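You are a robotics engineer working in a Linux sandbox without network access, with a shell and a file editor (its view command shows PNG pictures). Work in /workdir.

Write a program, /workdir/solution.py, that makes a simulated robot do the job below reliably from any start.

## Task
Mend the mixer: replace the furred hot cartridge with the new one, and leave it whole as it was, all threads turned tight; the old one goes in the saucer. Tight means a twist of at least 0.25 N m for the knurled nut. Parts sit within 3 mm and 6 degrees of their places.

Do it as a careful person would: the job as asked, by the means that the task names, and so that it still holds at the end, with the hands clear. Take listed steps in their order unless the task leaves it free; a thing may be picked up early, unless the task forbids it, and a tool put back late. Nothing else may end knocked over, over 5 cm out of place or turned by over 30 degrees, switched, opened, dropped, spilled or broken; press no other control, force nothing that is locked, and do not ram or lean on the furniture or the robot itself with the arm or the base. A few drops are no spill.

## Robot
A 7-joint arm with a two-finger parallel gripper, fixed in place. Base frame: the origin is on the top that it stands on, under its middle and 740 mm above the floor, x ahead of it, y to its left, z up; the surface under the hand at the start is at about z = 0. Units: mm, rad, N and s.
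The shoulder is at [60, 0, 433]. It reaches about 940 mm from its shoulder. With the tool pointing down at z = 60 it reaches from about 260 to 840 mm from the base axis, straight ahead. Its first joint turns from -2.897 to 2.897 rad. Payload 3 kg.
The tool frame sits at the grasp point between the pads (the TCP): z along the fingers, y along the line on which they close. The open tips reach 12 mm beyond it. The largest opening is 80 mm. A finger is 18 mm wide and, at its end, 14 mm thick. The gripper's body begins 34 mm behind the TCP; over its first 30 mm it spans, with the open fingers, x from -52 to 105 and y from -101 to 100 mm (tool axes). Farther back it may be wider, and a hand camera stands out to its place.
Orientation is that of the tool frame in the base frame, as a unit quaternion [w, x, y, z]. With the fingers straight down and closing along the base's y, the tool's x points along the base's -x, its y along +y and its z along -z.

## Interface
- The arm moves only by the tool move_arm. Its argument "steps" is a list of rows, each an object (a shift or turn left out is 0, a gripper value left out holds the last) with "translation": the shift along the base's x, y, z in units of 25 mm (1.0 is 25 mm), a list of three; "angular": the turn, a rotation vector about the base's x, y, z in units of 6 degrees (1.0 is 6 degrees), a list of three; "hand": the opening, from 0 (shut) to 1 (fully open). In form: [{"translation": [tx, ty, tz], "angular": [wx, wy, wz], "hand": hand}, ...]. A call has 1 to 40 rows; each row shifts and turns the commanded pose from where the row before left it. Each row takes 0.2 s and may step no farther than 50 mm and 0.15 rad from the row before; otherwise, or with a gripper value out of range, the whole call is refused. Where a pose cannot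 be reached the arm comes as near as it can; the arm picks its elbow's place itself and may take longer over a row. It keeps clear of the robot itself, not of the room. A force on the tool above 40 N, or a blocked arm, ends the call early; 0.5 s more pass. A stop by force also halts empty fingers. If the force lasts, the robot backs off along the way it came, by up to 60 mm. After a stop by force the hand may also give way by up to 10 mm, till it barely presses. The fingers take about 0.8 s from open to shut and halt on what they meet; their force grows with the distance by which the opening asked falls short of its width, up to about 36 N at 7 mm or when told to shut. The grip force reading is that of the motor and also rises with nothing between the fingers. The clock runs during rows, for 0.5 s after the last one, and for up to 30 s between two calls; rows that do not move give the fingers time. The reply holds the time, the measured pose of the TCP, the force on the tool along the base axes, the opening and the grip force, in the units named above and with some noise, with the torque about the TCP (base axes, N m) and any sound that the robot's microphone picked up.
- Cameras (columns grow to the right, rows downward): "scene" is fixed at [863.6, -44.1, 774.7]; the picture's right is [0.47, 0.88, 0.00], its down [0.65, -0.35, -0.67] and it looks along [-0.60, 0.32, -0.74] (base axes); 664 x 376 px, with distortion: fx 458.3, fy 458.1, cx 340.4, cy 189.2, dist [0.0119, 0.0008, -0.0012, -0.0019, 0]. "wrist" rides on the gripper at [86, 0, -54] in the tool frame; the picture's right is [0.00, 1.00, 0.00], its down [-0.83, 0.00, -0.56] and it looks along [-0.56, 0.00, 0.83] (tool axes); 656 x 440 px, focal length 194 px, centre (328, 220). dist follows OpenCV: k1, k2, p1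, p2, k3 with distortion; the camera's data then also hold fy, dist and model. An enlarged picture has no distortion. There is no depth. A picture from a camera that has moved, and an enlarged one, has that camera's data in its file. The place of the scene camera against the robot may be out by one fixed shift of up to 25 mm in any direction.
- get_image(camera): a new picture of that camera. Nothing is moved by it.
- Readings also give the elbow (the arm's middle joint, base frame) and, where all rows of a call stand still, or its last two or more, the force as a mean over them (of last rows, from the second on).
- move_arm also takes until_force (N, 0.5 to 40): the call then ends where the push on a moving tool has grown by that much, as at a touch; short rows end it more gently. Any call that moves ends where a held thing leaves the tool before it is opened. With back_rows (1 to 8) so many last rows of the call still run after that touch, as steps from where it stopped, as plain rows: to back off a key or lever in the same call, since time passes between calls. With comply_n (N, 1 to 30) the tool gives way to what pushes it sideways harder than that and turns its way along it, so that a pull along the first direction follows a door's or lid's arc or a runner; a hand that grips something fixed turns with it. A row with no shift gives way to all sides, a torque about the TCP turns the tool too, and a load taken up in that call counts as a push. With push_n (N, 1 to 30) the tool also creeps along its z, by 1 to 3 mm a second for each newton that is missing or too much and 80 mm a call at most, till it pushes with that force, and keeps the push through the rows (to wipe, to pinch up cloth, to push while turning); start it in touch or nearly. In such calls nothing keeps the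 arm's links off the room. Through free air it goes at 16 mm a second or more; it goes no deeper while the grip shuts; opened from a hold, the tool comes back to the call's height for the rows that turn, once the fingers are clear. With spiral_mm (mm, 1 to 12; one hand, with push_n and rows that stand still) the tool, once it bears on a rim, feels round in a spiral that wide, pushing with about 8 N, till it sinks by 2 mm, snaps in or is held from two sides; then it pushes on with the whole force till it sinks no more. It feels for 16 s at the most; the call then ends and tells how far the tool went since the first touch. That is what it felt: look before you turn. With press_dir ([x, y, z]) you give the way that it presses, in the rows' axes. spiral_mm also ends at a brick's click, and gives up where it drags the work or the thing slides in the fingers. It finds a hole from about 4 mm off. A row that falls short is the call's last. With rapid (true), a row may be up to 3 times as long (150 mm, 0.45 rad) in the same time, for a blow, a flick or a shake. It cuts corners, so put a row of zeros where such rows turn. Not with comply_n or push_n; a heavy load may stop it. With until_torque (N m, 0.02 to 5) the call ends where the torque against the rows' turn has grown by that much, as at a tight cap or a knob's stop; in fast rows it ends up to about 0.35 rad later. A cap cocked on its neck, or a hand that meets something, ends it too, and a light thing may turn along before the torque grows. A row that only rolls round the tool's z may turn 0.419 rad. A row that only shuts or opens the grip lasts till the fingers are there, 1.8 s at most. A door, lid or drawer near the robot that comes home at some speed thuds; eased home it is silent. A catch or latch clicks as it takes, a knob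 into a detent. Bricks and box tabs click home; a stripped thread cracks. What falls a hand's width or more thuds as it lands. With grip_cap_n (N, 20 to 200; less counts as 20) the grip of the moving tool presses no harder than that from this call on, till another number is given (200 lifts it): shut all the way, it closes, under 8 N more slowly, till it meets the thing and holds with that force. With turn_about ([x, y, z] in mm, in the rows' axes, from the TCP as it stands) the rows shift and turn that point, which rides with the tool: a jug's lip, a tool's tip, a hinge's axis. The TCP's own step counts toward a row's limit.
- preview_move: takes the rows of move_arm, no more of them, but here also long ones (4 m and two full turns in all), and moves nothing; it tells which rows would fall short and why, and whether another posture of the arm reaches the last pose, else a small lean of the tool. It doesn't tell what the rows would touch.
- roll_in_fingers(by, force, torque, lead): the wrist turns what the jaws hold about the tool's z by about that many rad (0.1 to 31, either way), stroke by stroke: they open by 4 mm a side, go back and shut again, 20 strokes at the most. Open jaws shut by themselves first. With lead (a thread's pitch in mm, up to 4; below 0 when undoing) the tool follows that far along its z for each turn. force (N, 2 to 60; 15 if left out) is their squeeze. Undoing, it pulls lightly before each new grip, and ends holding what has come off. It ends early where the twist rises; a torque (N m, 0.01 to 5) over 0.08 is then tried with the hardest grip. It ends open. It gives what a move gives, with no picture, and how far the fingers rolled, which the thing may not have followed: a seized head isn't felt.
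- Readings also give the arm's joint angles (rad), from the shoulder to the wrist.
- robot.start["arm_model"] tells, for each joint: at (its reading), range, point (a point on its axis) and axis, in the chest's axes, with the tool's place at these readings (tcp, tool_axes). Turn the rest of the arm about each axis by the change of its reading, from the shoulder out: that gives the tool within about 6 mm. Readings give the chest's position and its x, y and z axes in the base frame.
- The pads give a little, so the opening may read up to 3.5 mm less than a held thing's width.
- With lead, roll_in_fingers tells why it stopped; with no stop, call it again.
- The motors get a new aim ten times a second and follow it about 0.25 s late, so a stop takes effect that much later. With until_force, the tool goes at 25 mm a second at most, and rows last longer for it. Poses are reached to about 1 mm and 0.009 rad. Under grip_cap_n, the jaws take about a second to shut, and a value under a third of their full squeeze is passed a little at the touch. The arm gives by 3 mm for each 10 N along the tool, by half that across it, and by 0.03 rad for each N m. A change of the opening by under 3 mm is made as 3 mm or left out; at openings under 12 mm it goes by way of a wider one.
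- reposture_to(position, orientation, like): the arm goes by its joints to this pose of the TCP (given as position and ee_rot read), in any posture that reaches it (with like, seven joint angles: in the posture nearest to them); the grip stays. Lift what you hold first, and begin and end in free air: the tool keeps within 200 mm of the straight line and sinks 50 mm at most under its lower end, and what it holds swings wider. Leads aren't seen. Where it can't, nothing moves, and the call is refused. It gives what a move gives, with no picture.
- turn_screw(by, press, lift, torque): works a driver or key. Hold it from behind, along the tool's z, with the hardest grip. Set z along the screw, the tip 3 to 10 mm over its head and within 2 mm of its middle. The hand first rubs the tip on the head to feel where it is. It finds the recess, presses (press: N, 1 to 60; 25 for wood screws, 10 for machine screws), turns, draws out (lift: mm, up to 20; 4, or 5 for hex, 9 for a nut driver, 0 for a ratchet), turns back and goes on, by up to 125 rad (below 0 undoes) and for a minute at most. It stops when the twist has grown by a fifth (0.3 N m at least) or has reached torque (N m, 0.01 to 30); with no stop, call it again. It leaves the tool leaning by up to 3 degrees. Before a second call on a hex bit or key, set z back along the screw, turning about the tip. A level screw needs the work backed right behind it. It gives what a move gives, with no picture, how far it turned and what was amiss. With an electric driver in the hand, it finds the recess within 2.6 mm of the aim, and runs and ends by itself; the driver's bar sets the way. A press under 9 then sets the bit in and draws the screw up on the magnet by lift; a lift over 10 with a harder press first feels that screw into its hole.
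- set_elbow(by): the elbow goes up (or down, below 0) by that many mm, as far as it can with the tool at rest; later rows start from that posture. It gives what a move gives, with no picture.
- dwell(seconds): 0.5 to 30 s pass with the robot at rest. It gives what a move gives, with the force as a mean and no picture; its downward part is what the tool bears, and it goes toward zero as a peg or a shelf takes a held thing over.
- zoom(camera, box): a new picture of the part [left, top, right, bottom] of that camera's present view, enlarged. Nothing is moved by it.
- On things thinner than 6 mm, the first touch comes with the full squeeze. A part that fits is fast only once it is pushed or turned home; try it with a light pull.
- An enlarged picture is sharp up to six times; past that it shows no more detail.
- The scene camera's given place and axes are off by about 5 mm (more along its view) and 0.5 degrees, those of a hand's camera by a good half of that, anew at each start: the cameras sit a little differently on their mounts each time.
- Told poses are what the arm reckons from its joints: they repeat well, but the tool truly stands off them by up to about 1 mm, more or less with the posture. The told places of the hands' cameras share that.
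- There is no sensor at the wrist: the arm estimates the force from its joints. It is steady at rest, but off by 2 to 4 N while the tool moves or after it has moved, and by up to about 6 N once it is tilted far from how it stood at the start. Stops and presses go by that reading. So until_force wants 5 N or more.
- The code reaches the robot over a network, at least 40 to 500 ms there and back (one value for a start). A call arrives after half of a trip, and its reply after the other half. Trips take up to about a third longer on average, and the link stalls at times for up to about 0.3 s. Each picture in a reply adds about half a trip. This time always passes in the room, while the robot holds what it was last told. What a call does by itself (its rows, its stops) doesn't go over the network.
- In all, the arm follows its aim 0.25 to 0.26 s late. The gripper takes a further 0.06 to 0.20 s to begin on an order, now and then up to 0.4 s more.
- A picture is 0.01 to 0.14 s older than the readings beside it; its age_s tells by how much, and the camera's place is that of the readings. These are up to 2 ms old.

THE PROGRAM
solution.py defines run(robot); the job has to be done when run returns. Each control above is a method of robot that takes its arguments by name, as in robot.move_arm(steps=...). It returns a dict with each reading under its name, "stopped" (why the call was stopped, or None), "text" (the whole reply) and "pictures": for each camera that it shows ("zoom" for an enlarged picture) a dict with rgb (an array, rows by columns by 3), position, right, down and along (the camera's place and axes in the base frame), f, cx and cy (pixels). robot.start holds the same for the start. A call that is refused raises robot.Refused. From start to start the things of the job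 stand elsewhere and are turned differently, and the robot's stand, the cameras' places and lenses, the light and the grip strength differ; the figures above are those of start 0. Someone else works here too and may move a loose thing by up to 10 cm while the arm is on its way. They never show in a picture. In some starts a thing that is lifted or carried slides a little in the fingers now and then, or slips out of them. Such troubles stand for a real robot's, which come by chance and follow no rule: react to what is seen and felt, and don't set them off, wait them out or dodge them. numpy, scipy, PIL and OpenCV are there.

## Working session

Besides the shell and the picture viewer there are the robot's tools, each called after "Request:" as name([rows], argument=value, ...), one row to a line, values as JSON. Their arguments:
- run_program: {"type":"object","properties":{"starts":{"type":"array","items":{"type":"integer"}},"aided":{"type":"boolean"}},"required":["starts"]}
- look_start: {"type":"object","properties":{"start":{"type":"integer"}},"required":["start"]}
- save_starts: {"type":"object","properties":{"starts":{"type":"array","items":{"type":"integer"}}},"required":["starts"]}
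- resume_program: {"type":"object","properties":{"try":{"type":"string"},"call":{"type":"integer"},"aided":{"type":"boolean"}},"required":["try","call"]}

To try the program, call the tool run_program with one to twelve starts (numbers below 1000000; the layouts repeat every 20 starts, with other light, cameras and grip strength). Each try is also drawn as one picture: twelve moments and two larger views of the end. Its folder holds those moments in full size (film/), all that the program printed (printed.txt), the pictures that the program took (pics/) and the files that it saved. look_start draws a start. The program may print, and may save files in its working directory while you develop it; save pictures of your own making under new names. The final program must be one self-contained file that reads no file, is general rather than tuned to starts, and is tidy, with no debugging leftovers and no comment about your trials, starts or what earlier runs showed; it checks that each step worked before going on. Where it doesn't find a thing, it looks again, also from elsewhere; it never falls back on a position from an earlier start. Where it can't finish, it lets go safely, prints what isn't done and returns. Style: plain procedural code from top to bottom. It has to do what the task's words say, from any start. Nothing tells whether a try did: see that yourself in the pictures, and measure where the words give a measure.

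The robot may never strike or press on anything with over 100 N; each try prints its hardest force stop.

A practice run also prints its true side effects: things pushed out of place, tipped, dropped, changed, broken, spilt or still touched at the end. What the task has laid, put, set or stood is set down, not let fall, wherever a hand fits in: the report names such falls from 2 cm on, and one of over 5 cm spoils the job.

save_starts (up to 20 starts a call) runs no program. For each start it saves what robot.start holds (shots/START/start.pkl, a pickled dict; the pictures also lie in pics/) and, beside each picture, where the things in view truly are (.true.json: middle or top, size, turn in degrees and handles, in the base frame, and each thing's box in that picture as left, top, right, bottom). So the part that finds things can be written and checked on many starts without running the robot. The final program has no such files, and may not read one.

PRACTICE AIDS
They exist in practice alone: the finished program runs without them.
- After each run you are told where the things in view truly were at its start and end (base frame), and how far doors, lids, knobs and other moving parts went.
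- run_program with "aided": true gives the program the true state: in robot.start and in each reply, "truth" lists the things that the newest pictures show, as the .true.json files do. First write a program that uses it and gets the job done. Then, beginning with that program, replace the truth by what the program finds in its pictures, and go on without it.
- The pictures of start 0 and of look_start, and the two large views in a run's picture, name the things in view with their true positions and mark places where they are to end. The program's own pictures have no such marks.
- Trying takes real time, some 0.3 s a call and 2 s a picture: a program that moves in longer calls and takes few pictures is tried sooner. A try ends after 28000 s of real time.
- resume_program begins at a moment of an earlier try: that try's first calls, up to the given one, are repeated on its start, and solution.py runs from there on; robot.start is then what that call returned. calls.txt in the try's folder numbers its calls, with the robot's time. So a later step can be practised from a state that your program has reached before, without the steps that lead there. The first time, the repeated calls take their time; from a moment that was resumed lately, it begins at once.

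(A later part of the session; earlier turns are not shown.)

```bash
cd /workdir && ls && cat build.sh && wc -l src/*.py && cat src/a_head.py src/b_motion.py
```

```text
__pycache__
build.sh
final.py
pics
runs
shots
solution.py
src
start0
tmp
#!/bin/sh
cd /workdir; cat src/a_head.py src/b_motion.py src/c_vision.py src/d_survey.py src/e_steps.py > final.py
if [ "$1" = final ]; then cp final.py solution.py; else cat final.py src/dev.py > solution.py; fi
python -m py_compile solution.py && wc -l final.py
  154 src/a_head.py
  256 src/aided_main.py
   38 src/aided_vision.py
  222 src/b_motion.py
  189 src/c_vision.py
  235 src/d_survey.py
   83 src/dev.py
  454 src/e_steps.py
 1631 total
"""Replace the hot cartridge of the mixer tap. Units: mm, degrees, N."""
from types import SimpleNamespace

import cv2
import numpy as np
from scipy.optimize import least_squares
from scipy.spatial.transform import Rotation

UP = np.array([0.0, 0.0, 1.0])
SHOULDER = np.array([60.0, 0.0])
STAND = (np.array([-195, -140]), np.array([153, 207]))
STAND_TOP = 100
POLE = np.array([-165.0, 160.0])
HOVER = 38
MAP_CELL = 5
MAP_HALF = 1000

# The mixer, measured from the foot of its hot valve: x toward the cold valve, y along the spout.
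BOARD = (np.array([-45, -55]), np.array([195, 55]))
BOARD_TOP = 35
LABEL_SIZE = (49.3, 18.0)
MARKS = (("red", (0, -41, 35)), ("red", (0, 0, 134)), ("blue", (150, -41, 35)), ("blue", (150, 0, 134)))
SOCKET_TOP = 80
STEM_TOP = 122
NUT_PITCH = 1.45

TRAY_FLOOR = 4
SAUCER_FLOOR = 5


def ring(radius, height, count=24):
    angles = np.linspace(0, 2 * np.pi, count, endpoint=False)
    return np.c_[radius * np.cos(angles), radius * np.sin(angles), np.full(count, height)]


def drum(radius, low, high):
    return radius, low * UP, high * UP


ARMS = [(radius, start, end) for radius, near, far in ((4, 13, 20), (6, 23, 27.5))
        for start, end in zip(ring(near, 14.8, 4), ring(far, 14.8, 4))]
ARM_BACKS = np.vstack([ring(distance, 18, 4) for distance in (17, 20, 23, 26)])
CARTRIDGE = [drum(12, 0, 27), drum(4.4, 27, 58.5)]

# seat: height of the foot when fitted; grip: TCP above the foot; waist: where it is taken when askew;
# width: between the pads; drums: the cylinders that give the outline; rims: radius and height of circles
# on its ends; face: points that have its colour when it is upright.
BUTTON = SimpleNamespace(name="index button", radius=9.5, height=13, seat=123, grip=14.8, waist=6, width=19,
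                         drums=[drum(9.5, 0, 10.3)], rims=[], colour="red", face=ring(6, 13))
HEAD = SimpleNamespace(name="cross head", radius=29, height=24, seat=100, grip=13.5, waist=14.8, width=58,
                       drums=[drum(12.2, 0, 24), *ARMS], rims=[(6.2, 24), (6.7, 0)], colour="pale",
                       face=np.vstack([ring(9.5, 24, 12), ARM_BACKS]))
SHROUD = SimpleNamespace(name="shroud", radius=25, height=42, seat=58, grip=34, waist=21, width=50,
                         drums=[drum(24.6, 0, 37.8)], rims=[(6, 42), (23, 0)], colour="pale", face=ring(13, 42))
NUT = SimpleNamespace(name="knurled nut", radius=20.5, height=24, seat=69, grip=21.5, waist=12, width=41,
                      drums=[drum(20.5, 0, 22.2)], rims=[(6.9, 24), (16, 0)], colour="brass", face=ring(14, 24))
OLD = SimpleNamespace(name="old cartridge", radius=12, height=60, seat=62, grip=54, waist=46, width=9,
                      drums=CARTRIDGE, rims=[], colour="green", face=ring(9, 27))
NEW = SimpleNamespace(name="new cartridge", radius=12, height=60, seat=62, grip=56, waist=46, width=9,
                      drums=CARTRIDGE, rims=[], colour="brass", face=ring(9, 27))
SAUCER = SimpleNamespace(name="saucer", radius=70, height=24, drums=[], rims=[(70, 23)], colour="red", face=ring(55, 12))


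class Trouble(Exception):
    """A step that could not be done."""


# ---------------------------------------------------------------- geometry

def spin(yaw):
    return Rotation.from_euler("z", yaw, degrees=True).as_matrix()


def unit(vector):
    return vector / (np.linalg.norm(vector) + 1e-9)


def azimuth(point):
    return np.degrees(np.arctan2(point[1] - SHOULDER[1], point[0] - SHOULDER[0]))


def reach(point):
    return np.linalg.norm(np.asarray(point)[:2] - SHOULDER)


def polar(distance, angle):
    return SHOULDER + distance * spin(angle)[:2, 0]


def wrap(angle, period=360.0):
    return (angle + period / 2) % period - period / 2


def square(half, step):
    """Level shifts that fill a square."""
    ticks = np.arange(-half, half + step / 2, step)
    return np.array([(x, y, 0.0) for y in ticks for x in ticks])


def box_distance(points, low, high):
    outside = np.maximum(low - points, points - high)
    return np.linalg.norm(np.maximum(outside, 0), axis=-1) + np.minimum(outside.max(axis=-1), 0)


def tilted(lean):
    """The turn that makes the downward direction lean this horizontal way, in degrees."""
    return Rotation.from_rotvec([lean[1], -lean[0], 0.0], degrees=True).as_matrix()


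def lean_of(direction):
    """The lean that points the fingers in this direction."""
    return unit(direction[:2]) * np.degrees(np.arccos(np.clip(-direction[2], -1, 1)))


def tool_axes(yaw, lean=(0.0, 0.0)):
    """Fingers down, turned by yaw and leaning."""
    return tilted(lean) @ spin(yaw) @ np.diag([-1.0, 1.0, -1.0])


def pitched(yaw, pitch):
    """The lean that turns the hand about the line on which it closes; above 0 its camera goes up."""
    return -pitch * spin(yaw)[:2, 0]


def on_mixer(job, point):
    return np.array([*job.hot, 0.0]) + spin(job.mixer_yaw) @ point


def from_mixer(job, points):
    return (points[..., :2] - job.hot) @ spin(job.mixer_yaw)[:2, :2]


def placed(part, foot, axes):
    """Where a loose part is: the middle of its foot and its axes."""
    return SimpleNamespace(part=part, foot=np.asarray(foot, float), axes=axes)


def middle_of(place):
    return place.foot + place.axes[:, 2] * place.part.height / 2


def overhang(part, axes):
    """How far a part that is turned so reaches below the middle of its foot."""
    return max(radius * np.linalg.norm((axes @ unit(end - start))[:2]) - min(axes[2] @ start, axes[2] @ end)
               for radius, start, end in part.drums)


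def resting(part, middle, axes, floor):
    """A part on a floor, with its middle over this place."""
    return placed(part, [*(middle - axes[:, 2] * part.height / 2)[:2], floor + overhang(part, axes)], axes)


def yaw_of(axes):
    return np.degrees(np.arctan2(-axes[0, 1], axes[1, 1]))


# ---------------------------------------------------------------- moving

def note_reply(job, reply):
    job.reply = reply
    job.tcp = np.array(reply["position"], float)
    job.axes = Rotation.from_quat(np.roll(reply["ee_rot"], -1)).as_matrix()
    job.sounds += [line for line in reply["text"].splitlines() if line.startswith("heard")]
    return reply


def aim_here(job):
    """Take the measured pose as the commanded one, as the robot does after a stop."""
    job.aim, job.aim_axes = job.tcp, job.axes
    facing = azimuth(job.tcp) - np.degrees(job.reply["joint angles"][6])
    job.yaw = facing + wrap(yaw_of(job.axes) - facing)


def unfolded(position):
    """The nearest place outward to which the arm can fold with the fingers down."""
    least = 88 + np.sqrt(max(215 ** 2 - (position[2] - 226) ** 2, 0))
    return np.array([*polar(max(reach(position), least), azimuth(position)), position[2]])


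def rows_for(job, poses):
    rows = []
    for (before, before_axes), (position, axes) in zip([(job.aim, job.aim_axes), *poses], poses):
        turn = Rotation.from_matrix(axes @ before_axes.T).as_rotvec(degrees=True)
        rows.append({"translation": ((position - before) / 25).tolist(), "angular": (turn / 6).tolist()})
    return rows


def between(start, end, step):
    """Poses in a straight line from one (position, axes) to another."""
    shift, turn = end[0] - start[0], Rotation.from_matrix(end[1] @ start[1].T).as_rotvec()
    count = int(max(np.linalg.norm(shift) / step, np.linalg.norm(turn) / 0.14)) + 1
    return [(unfolded(start[0] + shift * share), Rotation.from_rotvec(turn * share).as_matrix() @ start[1])
            for share in np.arange(1, count + 1) / count]


def follow(job, poses, opening=None, rest=0, **limits):
    """Run the tool through (position, axes) poses; returns why it stopped early, or None."""
    rows = rows_for(job, poses) + [{} for _ in range(rest)]
    if poses:
        job.aim, job.aim_axes = poses[-1]
    if opening is not None:
        rows[0]["hand"] = min(opening, 80) / 80
    for first in range(0, len(rows), 40):
        stopped = note_reply(job, job.robot.move_arm(steps=rows[first:first + 40], **limits))["stopped"]
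        reached = poses[min(first + 39, len(poses) - 1)][0] if poses else job.tcp
        if not stopped and "out of reach" in job.reply["text"] and np.linalg.norm(job.tcp - reached) > 4:
            stopped = "out of reach"
        if stopped:
            break
    if stopped or "push_n" in limits:
        aim_here(job)
    elif np.linalg.norm(job.tcp - job.aim) < 2 and abs(job.reply["wrist_force"][2]) < 4:
        job.aim = job.aim + 0.3 * (job.tcp - job.aim)
    return stopped


def move(job, position, yaw=None, lean=(0.0, 0.0), step=25.0, **options):
    """Straight move."""
    job.yaw = job.yaw if yaw is None else yaw
    end = (np.asarray(position, float), tool_axes(job.yaw, lean))
    return follow(job, between((job.aim, job.aim_axes), end, step), **options)


def set_opening(job, opening):
    note_reply(job, job.robot.move_arm(steps=[{"hand": min(opening, 80) / 80}]))


def holds(job, part):
    return part.width - 3.5 < job.reply["opening"] < part.width + 1.5


# ---------------------------------------------------------------- keeping clear

def patch(xs, ys, z):
    return [(x, y, z) for x in xs for y in ys]


def hand_points(position, axes, opening, part=None):
    """Points on the underside of the hand and of what it holds."""
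    sides = np.array([-1, 1])
    points = patch((-9, 9), np.outer(sides, opening / 2 + np.array([0, 14])).ravel(), 12)
    points += patch((-11, 11), sides * (opening / 2 + 27), -14)
    points += patch((-30, 0, 30), np.linspace(-101, 101, 11), -34)
    points += patch((50, 70, 88, 105), (-18, 0, 18), -44)
    points += patch((-52,), (-17, 0, 17), -46)
    points += [*ring(45, -103, 12), *ring(48, -160, 8), *ring(48, -220, 8)]
    if part:
        points += list(ring(part.radius, part.grip, 8))
    return position + np.array(points) @ axes.T


def wrist_points(position, lean=(0.0, 0.0)):
    """Points on the underside of the wrist, which bulges out to the arm's left."""
    points = np.array(patch((-135, -105, -75, -45), (-52, -22, 8, 38, 68, 98, 128), 157))
    return position + points @ (tilted(lean) @ spin(azimuth(position))).T


def arm_points(position, yaw, lean, opening, part=None):
    return np.vstack([hand_points(position, tool_axes(yaw, lean), opening, part), wrist_points(position, lean)])


def map_value(grid, flat):
    cells = np.clip(np.rint((flat + MAP_HALF) / MAP_CELL).astype(int), 0, len(grid) - 1)
    return grid[cells[..., 1], cells[..., 0]]


def solids(job, points, skip):
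    """For the stand, the room, the mixer and each loose thing: how far the points are beside it, and its top."""
    flat = points[..., :2]
    found = [(box_distance(flat, *STAND), STAND_TOP), (np.linalg.norm(flat - POLE, axis=-1) - 25, 1000)]
    if job.room is not None:
        local = from_mixer(job, points)
        found += [(map_value(job.room, flat), 270),
                  (box_distance(local, *BOARD), BOARD_TOP),
                  (box_distance(local, np.array([0, 0]), np.array([150, 0])) - 27, 60),
                  (np.linalg.norm(local, axis=-1) - 29, job.stack_top),
                  (np.linalg.norm(local - [150, 0], axis=-1) - 29, 136),
                  (box_distance(local, np.array([75, 0]), np.array([75, 92])) - 11, 248)]
    for place in job.places.values():
        if place.part is not skip:
            part, middle = place.part, middle_of(place)
            radius = part.radius if place.axes[2, 2] > 0.9 else np.hypot(part.radius, part.height / 2)
            found.append((np.linalg.norm(flat - middle[:2], axis=-1) - radius, middle[2] + max(part.height / 2, min(radius, middle[2]))))
    return found


def clearance(job, points, skip=None):
    return np.min([np.maximum(beside, points[..., 2] - top) for beside, top in solids(job, points, skip)], axis=0)


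def lift_needed(job, bodies, skip):
    """How far each set of points must rise to pass over all that is in its way."""
    return np.max([np.where(beside < 10, top + 16 - bodies[..., 2], 0) for beside, top in solids(job, bodies, skip)], axis=(0, 2))


def yaws_at(position, wanted, step):
    """The yaws, in steps from the wanted one, that the last joint allows at this place."""
    yaws = wanted + np.arange(-360, 360, step)
    return yaws[np.abs(yaws - azimuth(position) - 40) < 148]


def best_yaw(job, position, opening, wanted, step=5, lean=(0.0, 0.0), skip=None):
    """The yaw near the wanted one that keeps the hand clear at this place, and its clearance."""
    yaws = yaws_at(position, wanted, step)
    bodies = np.array([hand_points(position, tool_axes(yaw, lean), opening) for yaw in yaws])
    gaps = clearance(job, bodies, skip).min(axis=1)
    best = np.argmax(np.minimum(gaps, 15) - 0.03 * np.abs(yaws - wanted) - 0.08 * np.maximum(yaws - azimuth(position) - 108, 0))
    return yaws[best], gaps[best]


def tracks(job, position, yaw, opening, part):
    """Ways to a pose, round the shoulder and as low as is clear; the handiest first."""
    start = job.aim
    swing, stretch = wrap(azimuth(position) - azimuth(start)), reach(position) - reach(start)
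    length = np.hypot(np.radians(swing) * max(reach(start), reach(position)), stretch)
    options = []
    for bulge in (0, -0.3 * length, 0.3 * length):
        for begin, end in ((0, 1), (0, 0.5), (0.5, 1)):
            count = max((length + 3 * abs(bulge)) / 30, abs(yaw - job.yaw) / 7 / (end - begin))
            shares = np.linspace(0, 1, int(count) + 2)
            reaches = reach(start) + shares * stretch + bulge * np.sin(np.pi * shares)
            reaches[1:-1] = np.clip(reaches[1:-1], min(reach(position), reach(start), 330), 760)
            places = [np.array([*polar(distance, azimuth(start) + share * swing), 0.0]) for share, distance in zip(shares, reaches)]
            yaws = np.interp(shares, (begin, end), (job.yaw, yaw))
            turns = [tool_axes(turn) for turn in yaws]
            bodies = np.array([arm_points(place, turn, (0, 0), opening, part) for place, turn in zip(places, yaws)])
            needed = np.maximum(lift_needed(job, bodies, part), (35 + part.grip if part else 67) * (length > 30))
            needed = np.r_[start[2], np.maximum(needed[:-1], needed[1:]), position[2]]
            heights = np.minimum(np.maximum.accumulate(needed), np.maximum.accumulate(needed[::-1])[::-1])
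            corners = [(place + z * UP, axes) for place, axes, z in zip(places, turns, np.maximum(heights[:-1], heights[1:]))]
            options.append((heights.max() + 0.5 * heights.mean() + 3 * len(corners), [*corners, (position, turns[-1])]))
    return [corners for _, corners in sorted(options, key=lambda option: option[0])]


def in_reach(job, corners):
    corners = [(unfolded(position), axes) for position, axes in corners]
    if len(corners) > 40:
        corners = [corners[index] for index in np.linspace(0, len(corners) - 1, 40).astype(int)]
    return "would fall short" not in job.robot.preview_move(steps=rows_for(job, corners))


def travel(job, position, yaw, opening=None, part=None):
    """Go to a pose clear of all that is known; returns why it stopped early, or None."""
    position = np.asarray(position, float)
    if part is None and abs(job.reply["joint angles"][2]) > 1.2 and np.linalg.norm(position[:2] - job.aim[:2]) > 120:
        unwind(job)
    options = tracks(job, position, yaw, max(job.reply["opening"], opening or 0), part)
    corners = next((corners for corners in options if in_reach(job, corners)), None)
    if corners is None:
        return "out of reach"
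    poses = [pose for start, end in zip([(job.aim, job.aim_axes), *corners], corners) for pose in between(start, end, 33)]
    job.yaw = yaw
    return follow(job, poses, opening)


def reposture(job, facing, height):
    """Go by the joints to the arm's plain posture in this direction; False if it finds no way."""
    turn = np.roll(Rotation.from_matrix(tool_axes(facing)).as_quat(), 1)
    try:
        note_reply(job, job.robot.reposture_to(position=[*polar(470, facing).tolist(), height], orientation=turn.tolist(),
                                               like=[float(np.radians(min(facing, 160))), -0.2, 0.0, 2.3, 0.0, 1.0, 0.0]))
    except job.robot.Refused:
        return False
    aim_here(job)
    return True


def unwind(job):
    """High in free air, bring the elbow over the line from the shoulder to the hand."""
    move(job, [*job.aim[:2], max(job.aim[2], 400)])
    if reposture(job, np.clip(azimuth(job.aim), -80, 80), 450) or azimuth(job.aim) < 100:
        return
    # The arm lies behind the pole of its stand: draw it out backward, then fold it past the pole.
    for back in (175, 165, 185):
        if reposture(job, back, 450) and any(reposture(job, facing, height) for height in (450, 520, 600) for facing in range(80, -1, -10)):
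            return
```

```bash
cd /workdir && cat src/c_vision.py
```

```text
# ---------------------------------------------------------------- pictures

def prepared(picture, mount):
    """A wrist picture with its colour masks, and with the camera where it truly sits."""
    tones = np.log(cv2.GaussianBlur(picture["rgb"].astype(np.float32), (0, 0), 0.8) + 10)
    warm, yellow = tones[..., 0] - tones[..., 1], tones[..., 1] - tones[..., 2]
    colours = {"red": (warm > 0.3) & (warm - yellow > 0.3),
               "blue": warm + yellow < -0.35,
               "brass": (yellow > 0.56) & (warm > 0) & (warm < 0.6),
               "green": (warm < -0.03) & (yellow > 0.1),
               "pale": (np.abs(warm) < 0.15) & (np.abs(yellow + 0.04) < 0.17) & (tones[..., 1] > 4),
               "wood": (warm > 0.04) & (warm < 0.33) & (yellow > 0.16) & (yellow < 0.5)}
    view = SimpleNamespace(told=picture, tones=tones, colours={name: mask.astype(np.float32) for name, mask in colours.items()})
    return mounted(view, mount)


def mounted(view, mount):
    told = np.array([view.told["right"], view.told["down"], view.told["along"]]).T
    view.eye = view.told["position"] + told @ mount[:3]
    view.axes = told @ Rotation.from_rotvec(mount[3:], degrees=True).as_matrix()
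    return view


def project(view, points):
    local = (points - view.eye) @ view.axes
    return view.told["f"] * local[..., :2] / np.maximum(local[..., 2:], 1e-3) + [view.told["cx"], view.told["cy"]]


def unproject(view, pixel, height):
    ray = view.axes @ [pixel[0] - view.told["cx"], pixel[1] - view.told["cy"], view.told["f"]]
    return view.eye + ray * (height - view.eye[2]) / min(ray[2], -1e-3)


def sample(view, layer, points):
    """A layer of the picture at a two-dimensional array of points."""
    return cv2.remap(layer, (project(view, points) - 0.5).astype(np.float32), None, cv2.INTER_LINEAR,
                     borderMode=cv2.BORDER_REPLICATE if layer.ndim == 3 else cv2.BORDER_CONSTANT)


def look(job):
    return prepared(job.robot.get_image(camera="wrist")["pictures"]["wrist"], job.mount)


def look_at(job, point, half):
    """An enlarged picture of what lies within half of the point."""
    lens = job.lens
    local = (job.axes.T @ (point - job.tcp) - lens.eye) @ lens.axes
    size = np.array(lens.told["rgb"].shape[1::-1])
    middle = np.clip(project(lens, job.axes.T @ (point - job.tcp)), 0, size)
    span = np.minimum(half * lens.told["f"] / max(local[2], 20) * size / size[1], size / 2)
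    middle = np.clip(middle, span, size - span)
    box = [float(edge) for edge in (*(middle - span), *(middle + span))]
    return prepared(job.robot.zoom(camera="wrist", box=box)["pictures"]["zoom"], job.mount)


def blobs(view, colour, height):
    """The middle and the area of each patch of a colour, taken to lie at this height."""
    count, _, stats, middles = cv2.connectedComponentsWithStats(view.colours[colour].astype(np.uint8))
    found = []
    for pixels, middle in zip(stats[1:count, cv2.CC_STAT_AREA], middles[1:] + 0.5):
        here, right, below = (unproject(view, middle + step, height) for step in ((0, 0), (1, 0), (0, 1)))
        if pixels >= 4 and reach(here) < 1100:
            found.append((here, pixels * np.linalg.norm(np.cross(right - here, below - here))))
    return found


# ---------------------------------------------------------------- matching outlines

def outline(part, axes, toward):
    """Points on the edges that a part shows from a direction, each with the way across and along its edge."""
    edges = []

    def add_rim(radius, middle, axis, count, least):
        side = unit(np.cross(axis, toward + 1e-3))
        circle = ring(1, 0, count)
        across = circle[circle[:, 1] > least] @ [side, np.cross(side, axis), axis]
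        edges.append((middle + radius * across, across, np.cross(axis, across)))

    for radius, start, end in part.drums:
        start, end = sorted((axes @ start, axes @ end), key=toward.dot)
        axis, long = unit(end - start), np.linalg.norm(end - start) > 10
        count = int(np.clip(2.5 * radius, 12, 48))
        if long or axis @ toward > 0.2:
            add_rim(radius, end, axis, count, -2 if axis @ toward > 0.2 else 0.1)
        if long:
            add_rim(radius, start, axis, count, 0.1)
        side = np.cross(end - start, toward + 1e-3)
        points = np.linspace(start + 0.1 * (end - start), end - 0.1 * (end - start), int(np.linalg.norm(side) / 2))
        edges += [(points + sign * radius * unit(side), np.tile(sign * unit(side), (len(points), 1)), np.tile(axis, (len(points), 1)))
                  for sign in (-1, 1)]
    for radius, height in part.rims:
        facing = axes[:, 2] if height > part.height / 2 else -axes[:, 2]
        if facing @ toward > 0.2:
            add_rim(radius, height * axes[:, 2], facing, 36, -2)
    return np.concatenate(edges, axis=1)


def edge_scores(view, edges, places, width):
    """How clearly the edges show, from 0 to 1, with their origin at each of the places."""
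    points, across, along = edges
    points = places[:, None] + points

    def contrast(way):
        return np.linalg.norm(sample(view, view.tones, points + width * way) - sample(view, view.tones, points - width * way), axis=-1)
    strength = np.maximum(contrast(across) - contrast(along), 0)
    return np.mean(strength / (strength + 0.15), axis=1)


def best_place(view, edges, start, half, finest=0.15):
    """The place on the level of start, within half of it, at which the edges show best, and how well."""
    step = half / 8
    while True:
        places = start + square(half, step)
        scores = edge_scores(view, edges, places, max(0.8 * step, 1.5 * np.linalg.norm(start - view.eye) / view.told["f"]))
        start = places[np.argmax(scores)]
        if step <= finest:
            return start, scores.max()
        half, step = 1.5 * step, step * 0.375


def match(view, part, foot, axes, half):
    """The foot of a part near the given one, the clearness of its edges and the share of its colour."""
    middle = foot + axes[:, 2] * part.height / 2
    foot, score = best_place(view, outline(part, axes, unit(view.eye - middle)), foot, half)
    return foot, score, sample(view, view.colours[part.colour], foot + part.face[None] @ axes.T).mean()


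def label_edges(yaw):
    edges = []
    for long, short in ((0, 1), (1, 0)):
        along, across = np.eye(3)[long], np.eye(3)[short]
        edges += [(share * LABEL_SIZE[long] * along + sign * LABEL_SIZE[short] / 2 * across, sign * across, along)
                  for share in np.linspace(-0.45, 0.45, 16) for sign in (-1, 1)]
    return (np.array(edges) @ spin(yaw).T).transpose(1, 0, 2)


def match_label(view, middle, yaw, half):
    """The middle and the turn of the HOT label near the given ones, and the clearness of its edges."""
    for turns in ((-6, -3, 0, 3, 6), (-2, -1, 0, 1, 2), (-0.6, -0.3, 0, 0.3, 0.6)):
        fits = [(*best_place(view, label_edges(yaw + turn), middle, half), yaw + turn) for turn in turns]
        middle, score, yaw = max(fits, key=lambda fit: fit[1])
        half = 1.0
    return middle, yaw, score


def best_match(view, part, feet, attitudes, half):
    """The clearest of the given guesses as a place, or None where the part does not show."""
    fits = [(*match(view, part, foot, axes, half), axes) for foot, axes in zip(feet, attitudes)]
    foot, score, share, axes = max(fits, key=lambda fit: fit[1] + 0.4 * fit[2])
    return placed(part, foot, axes) if score > 0.33 and share > 0.45 else None


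def pose_scores(views, part, axes, middles, step):
    """How well a part that is turned so shows in all the views, with its middle at each of the places."""
    feet = middles - axes[:, 2] * part.height / 2
    inside = np.vstack([start + share * (end - start) + ring(0.6 * radius, 0, 6) for radius, start, end in part.drums for share in (0.25, 0.75)])
    scores = 0
    for view in views:
        sight = view.eye - middles.mean(axis=0)
        scores += edge_scores(view, outline(part, axes, unit(sight)), feet, max(0.8 * step, 1.5 * np.linalg.norm(sight) / view.told["f"]))
        scores += 0.3 * np.minimum(sample(view, view.colours[part.colour], feet[:, None] + inside @ axes.T).mean(axis=1), 0.6)
    return scores / len(views)


def refined(views, part, axes, middle):
    """Shift and turn a part, by ever smaller steps, till it fits the views best: its score and its place."""
    shifts = np.vstack([square(1, 1) + rise * UP for rise in (-1, 0, 1)])
    turns = np.vstack([np.zeros(3), np.eye(3)[:2 + (part is HEAD)], -np.eye(3)[:2 + (part is HEAD)]])
    for step in (1.5, 1.5, 1.5, 1, 1, 1, 0.6, 0.6, 0.6, 0.3, 0.3):
        attitudes = axes @ Rotation.from_rotvec(3 * step * turns, degrees=True).as_matrix()
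        scores = np.array([pose_scores(views, part, attitude, middle + step * shifts, step) for attitude in attitudes])
        turn, shift = np.unravel_index(np.argmax(scores), scores.shape)
        axes, middle = attitudes[turn], middle + step * shifts[shift]
    return scores.max(), placed(part, middle - axes[:, 2] * part.height / 2, axes)


def best_pose(views, part, guesses):
    """The score and the place of a part, from guesses that are each its axes and the places its middle may have."""
    fits = []
    for axes, middles in guesses:
        scores = pose_scores(views, part, axes, middles, 2)
        fits.append((scores.max(), axes, middles[np.argmax(scores)]))
    leaders = []
    for _, axes, middle in sorted(fits, key=lambda fit: -fit[0]):
        if len(leaders) < 5 and all(axes[:, 2] @ other[:, 2] < 0.9 for other, _ in leaders):
            leaders.append((axes, middle))
    return max((refined(views, part, axes, middle) for axes, middle in leaders), key=lambda fit: fit[0])
```

```bash
cd /workdir && cat src/d_survey.py
```

```text
# ---------------------------------------------------------------- finding things

def overview(job, facing, part=None):
    """A picture of the bench from high up, without the hand."""
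    facing = np.clip(facing, -100, 95)
    travel(job, [*polar(370, facing), 480], facing, None if part else 80, part)
    view = look(job)
    for mask in view.colours.values():
        mask[272:] = 0
    return view


def spot_mixer(view):
    """The hot valve's place and the mixer's turn by its red and blue marks, or None."""
    yaws = np.arange(-180, 180, 2)
    turns = np.array([spin(yaw) for yaw in yaws])
    best = (2.1, None)
    for _, anchor in MARKS[2:]:
        for place in [place for place, area in blobs(view, "blue", anchor[2]) if area < 2500]:
            origins = place - turns @ anchor
            scores = sum(sign * sample(view, view.colours[colour], origins[:, None] + (mark + ring(radius, 0, 8)) @ turns.transpose(0, 2, 1)).mean(axis=1)
                         for colour, mark in MARKS for sign, radius in ((1, 5), (-1, 32)))
            if scores.max() > best[0]:
                best = (scores.max(), (origins[np.argmax(scores), :2], yaws[np.argmax(scores)]))
    return best[1]


def track_mixer(job, half=6):
    """Bring the mixer's place up to date by its HOT label; False if that is not where it was."""
    middle = on_mixer(job, job.label)
    view = look_at(job, middle, 35 + half)
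    middle, yaw, score = match_label(view, middle, job.mixer_yaw, half)
    if score < 0.45 or sample(view, view.colours["red"], middle + ring(7.5, 0)[None]).mean() < 0.3:
        return False
    job.mixer_yaw, job.hot = yaw, (middle - spin(yaw) @ job.label)[:2]
    return True


def find_mixer(job, first, part=None):
    for turn in (0, 35, -35, 70, -70, -110):
        found = spot_mixer(overview(job, first + turn, part))
        if found:
            job.hot, job.mixer_yaw = found[0], azimuth(found[0]) + wrap(found[1] - azimuth(found[0]))
            travel(job, [*job.hot, 380], np.clip(job.mixer_yaw, azimuth(job.hot) - 108, azimuth(job.hot) + 108), part=part)
            if track_mixer(job, 16):
                return
    raise Trouble("the mixer is not to be seen")


def map_bench(job, views):
    """Three maps: how far each place is from the end of bare wood, from the tray's rim and from tall things."""
    ticks = np.arange(-MAP_HALF, MAP_HALF + 1, MAP_CELL, dtype=float)
    grid = np.dstack([*np.meshgrid(ticks, ticks), np.zeros((len(ticks), len(ticks)))])

    def seen(layer):
        return np.any([sample(view, layer(view), grid) > 0.5 for view in views], axis=0)

    def bright(view):
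        return view.colours["pale"] * (view.tones[..., 1] > np.median(view.tones[..., 1][view.colours["wood"] > 0]))

    def distances(free):
        return MAP_CELL * cv2.distanceTransform(free.astype(np.uint8), cv2.DIST_L2, 5)
    wood = cv2.morphologyEx(seen(lambda view: view.colours["wood"]).astype(np.uint8), cv2.MORPH_CLOSE, np.ones((3, 3)))
    low = seen(lambda view: view.colours["wood"] + view.colours["blue"] + view.colours["red"])
    tall = seen(bright) & ~low & (box_distance(from_mixer(job, grid), *BOARD) > 40) & (box_distance(grid[..., :2], *STAND) > 40)
    tall = cv2.morphologyEx(tall.astype(np.uint8), cv2.MORPH_OPEN, np.ones((6, 6)))
    tray = cv2.morphologyEx(seen(lambda view: view.colours["blue"]).astype(np.uint8), cv2.MORPH_CLOSE, np.ones((11, 11)))
    tray = cv2.morphologyEx(tray, cv2.MORPH_OPEN, np.ones((15, 15)))
    job.bench, job.tray, job.room = distances(wood), distances(tray), distances(tall == 0) - 10


def spot_saucer(view):
    patches = [(area, place) for place, area in blobs(view, "red", 12) if 4000 < area < 25000]
    if not patches:
        return None
    foot = max(patches, key=lambda found: found[0])[1] * [1, 1, 0]
    return best_match(view, SAUCER, [foot], [np.eye(3)], 40)


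def spot_cartridge(view):
    """The new cartridge: a small patch of brass with the tray or bare wood all round it."""
    best = (0.6, None)
    for place, area in blobs(view, "brass", 30):
        around = place * [1, 1, 0] + ring(50, TRAY_FLOOR)[None]
        score = sample(view, view.colours["blue"] + 0.7 * view.colours["wood"], around).mean()
        if 120 < area < 2000 and reach(place) < 750 and score > best[0]:
            best = (score, placed(NEW, [*place[:2], TRAY_FLOOR], spin(azimuth(place))))
    return best[1]


def survey(job):
    """Find the mixer, the saucer and the new cartridge, and map the bench."""
    move(job, [*job.aim[:2], max(job.aim[2], 400)])
    if azimuth(job.tcp) > 90:
        unwind(job)
    find_mixer(job, azimuth(job.tcp))
    views = []
    for turn in (-40, 0, 40, 80, -80):
        if len(views) < 3 or len(job.places) < 2:
            views.append(overview(job, azimuth(job.hot) + turn))
            for place in (spot_saucer(views[-1]), spot_cartridge(views[-1])):
                if place:
                    job.places.setdefault(place.part.name, place)
    for part in (SAUCER, NEW):
        if part.name not in job.places:
            raise Trouble(f"the {part.name} is not to be seen")
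    map_bench(job, views)


def roll_range(job):
    """How far the hand can turn either way over the hot valve, short of the spout and of its last joint's end."""
    return max(-35, azimuth(job.hot) - 112 - job.mixer_yaw), 42


def calibrate(job):
    """Find how the camera truly sits, from the red button and the HOT label seen at several turns and heights."""
    low, high = roll_range(job)
    rounds = []
    for height, rolls in ((245, (130, 85, 40, 0)), (165, (low, high, 0))):
        go_over_valve(job, height)
        rounds.append([])
        for roll in rolls:
            move(job, job.aim, min(job.mixer_yaw + roll, azimuth(job.hot) + 190))
            rounds[-1].append((look_at(job, np.array([*job.hot, 130]), 24), look_at(job, on_mixer(job, job.label), 42)))
        for half in (12, 6):
            fit_mount(job, rounds, half)


def fit_mount(job, rounds, half):
    """Shift and turn the camera so that each mark is seen at one place throughout a round of pictures."""
    buttons, labels, yaws = [], [], []
    for shots in rounds:
        fits = [(view, best_match(mounted(view, job.mount), BUTTON, [np.array([*job.hot, BUTTON.seat])], [np.eye(3)], half)) for view, _ in shots]
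        buttons.append([(view, project(view, fit.foot + 10 * UP), BUTTON.seat + 10) for view, fit in fits if fit])
        fits = [(view, *match_label(mounted(view, job.mount), on_mixer(job, job.label), job.mixer_yaw, half)) for _, view in shots]
        labels.append([(view, project(view, middle), BOARD_TOP) for view, middle, _, score in fits if score > 0.5])
        yaws += [yaw for _, _, yaw, score in fits if score > 0.5]
    if min(len(sights) for sights in buttons + labels) < 2:
        raise Trouble("the hot valve is not to be seen clearly")

    def spots(mount, sights):
        return np.array([unproject(mounted(view, mount), pixel, height)[:2] for view, pixel, height in sights])

    def misfit(mount):
        found = [spots(mount, sights) for sights in buttons + labels]
        return np.r_[np.concatenate([(group - group.mean(axis=0)).ravel() for group in found]) / 0.2, mount[:3] / 2.5, mount[3:] / 0.25]
    job.mount = least_squares(misfit, job.mount, loss="soft_l1").x
    job.hot, job.mixer_yaw = spots(job.mount, buttons[-1]).mean(axis=0), np.median(yaws)
    job.label = np.array([*from_mixer(job, spots(job.mount, labels[-1]).mean(axis=0)), BOARD_TOP])


def floor_at(job, point):
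    """The height of what a loose part would rest on here."""
    if box_distance(from_mixer(job, point), *BOARD) < 0:
        return BOARD_TOP
    if np.linalg.norm(point[:2] - job.places[SAUCER.name].foot[:2]) < 60:
        return SAUCER_FLOOR
    return TRAY_FLOOR if map_value(job.tray, point[:2]) > 0 else 0


def turned_match(view, part, foot, half):
    """An upright part near this foot; the cross head with its turn."""
    if part is not HEAD:
        return best_match(view, part, [foot], [spin(azimuth(foot))], half)
    yaws = azimuth(foot) + np.arange(-45, 45, 10)
    place = best_match(view, part, [foot] * len(yaws), [spin(yaw) for yaw in yaws], half)
    if place:
        yaws = yaw_of(place.axes) + np.arange(-8, 9, 2)
        place = best_match(view, part, [place.foot] * len(yaws), [spin(yaw) for yaw in yaws], 2)
    return place


def attitudes(part, tilts):
    """A part's axes at these tilts, leaning every way; the cross head at every turn of its arms."""
    found = []
    for tilt in tilts:
        if tilt % 180 == 0:
            found += [spin(yaw) @ tilted((tilt, 0)) for yaw in range(0, 90, 10 if part is HEAD else 90)]
        else:
            twists = (0, 30, 60) if tilt < 45 else (45,)
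            found += [spin(way) @ tilted((tilt, 0)) @ spin(twist) for way in range(0, 360, 30 if tilt < 45 else 15)
                      for twist in (twists if part is HEAD else (0,))]
    return found


def resting_guesses(job, part, near):
    tilts = (0, 52, 180) if part is HEAD else (0, 90) if part in (OLD, NEW) else (0, 90, 180)
    return [(axes, middle_of(resting(part, near, axes, floor_at(job, near))) + square(20, 2)) for axes in attitudes(part, tilts)]


def valve_guesses(job, part):
    feet = np.vstack([np.array([*job.hot, height]) + square(8, 2) for height in np.arange(part.seat, job.stack_top + 6, 3)])
    return [(axes, feet + axes[:, 2] * part.height / 2) for axes in attitudes(part, (0, 12, 24, 36))]


def hang_over(job, point, height):
    """A position for the open hand, as near over the point as the arm gets and high enough to turn all round."""
    position = np.array([*polar(np.clip(reach(point), 320, 740), np.clip(azimuth(point), -100, 98)), 0.0])
    bodies = np.array([arm_points(position, yaw, (0, 0), 80) for yaw in range(0, 360, 20)])
    return position + max(height, lift_needed(job, bodies, None).max()) * UP


def views_round(job, point):
    """Enlarged pictures of a place from three sides."""
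    position = hang_over(job, point, point[2] + 140)
    views = []
    for turn in (170, 50, -70):
        travel(job, position, azimuth(position) + turn, 80)
        views.append(look_at(job, point, 65))
    return views


def inspect(job, part, near):
    """How a part lies near this point, or None where it is not there."""
    score, place = best_pose(views_round(job, near), part, resting_guesses(job, part, near))
    return place if score > 0.45 else None


def search(job, part, near):
    """Look all round a place for a part that has been moved or has fallen."""
    job.places.pop(part.name, None)
    for shift in ((0, 0), (-40, 130), (-40, -130), (150, 0), (-130, 0), (0, 300), (0, -300), (300, 0)):
        spot = hang_over(job, near[:2] + spin(azimuth(near))[:2, :2] @ shift, 300)
        travel(job, spot, azimuth(spot), 80)
        view = look_at(job, spot * [1, 1, 0], 170)
        patches = [place for place, area in blobs(view, part.colour, part.height * 0.7) if 40 < area < 5000]
        for middle in sorted(patches, key=lambda place: np.linalg.norm(place[:2] - near[:2]))[:12]:
            foot = np.array([*middle[:2], floor_at(job, middle)])
            place = turned_match(view, part, foot, 16)
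            if place and clearance(job, place.foot + (part.height + 1) * UP) > 0:
                job.places[part.name] = place
                return
    raise Trouble(f"the {part.name} is lost")
```

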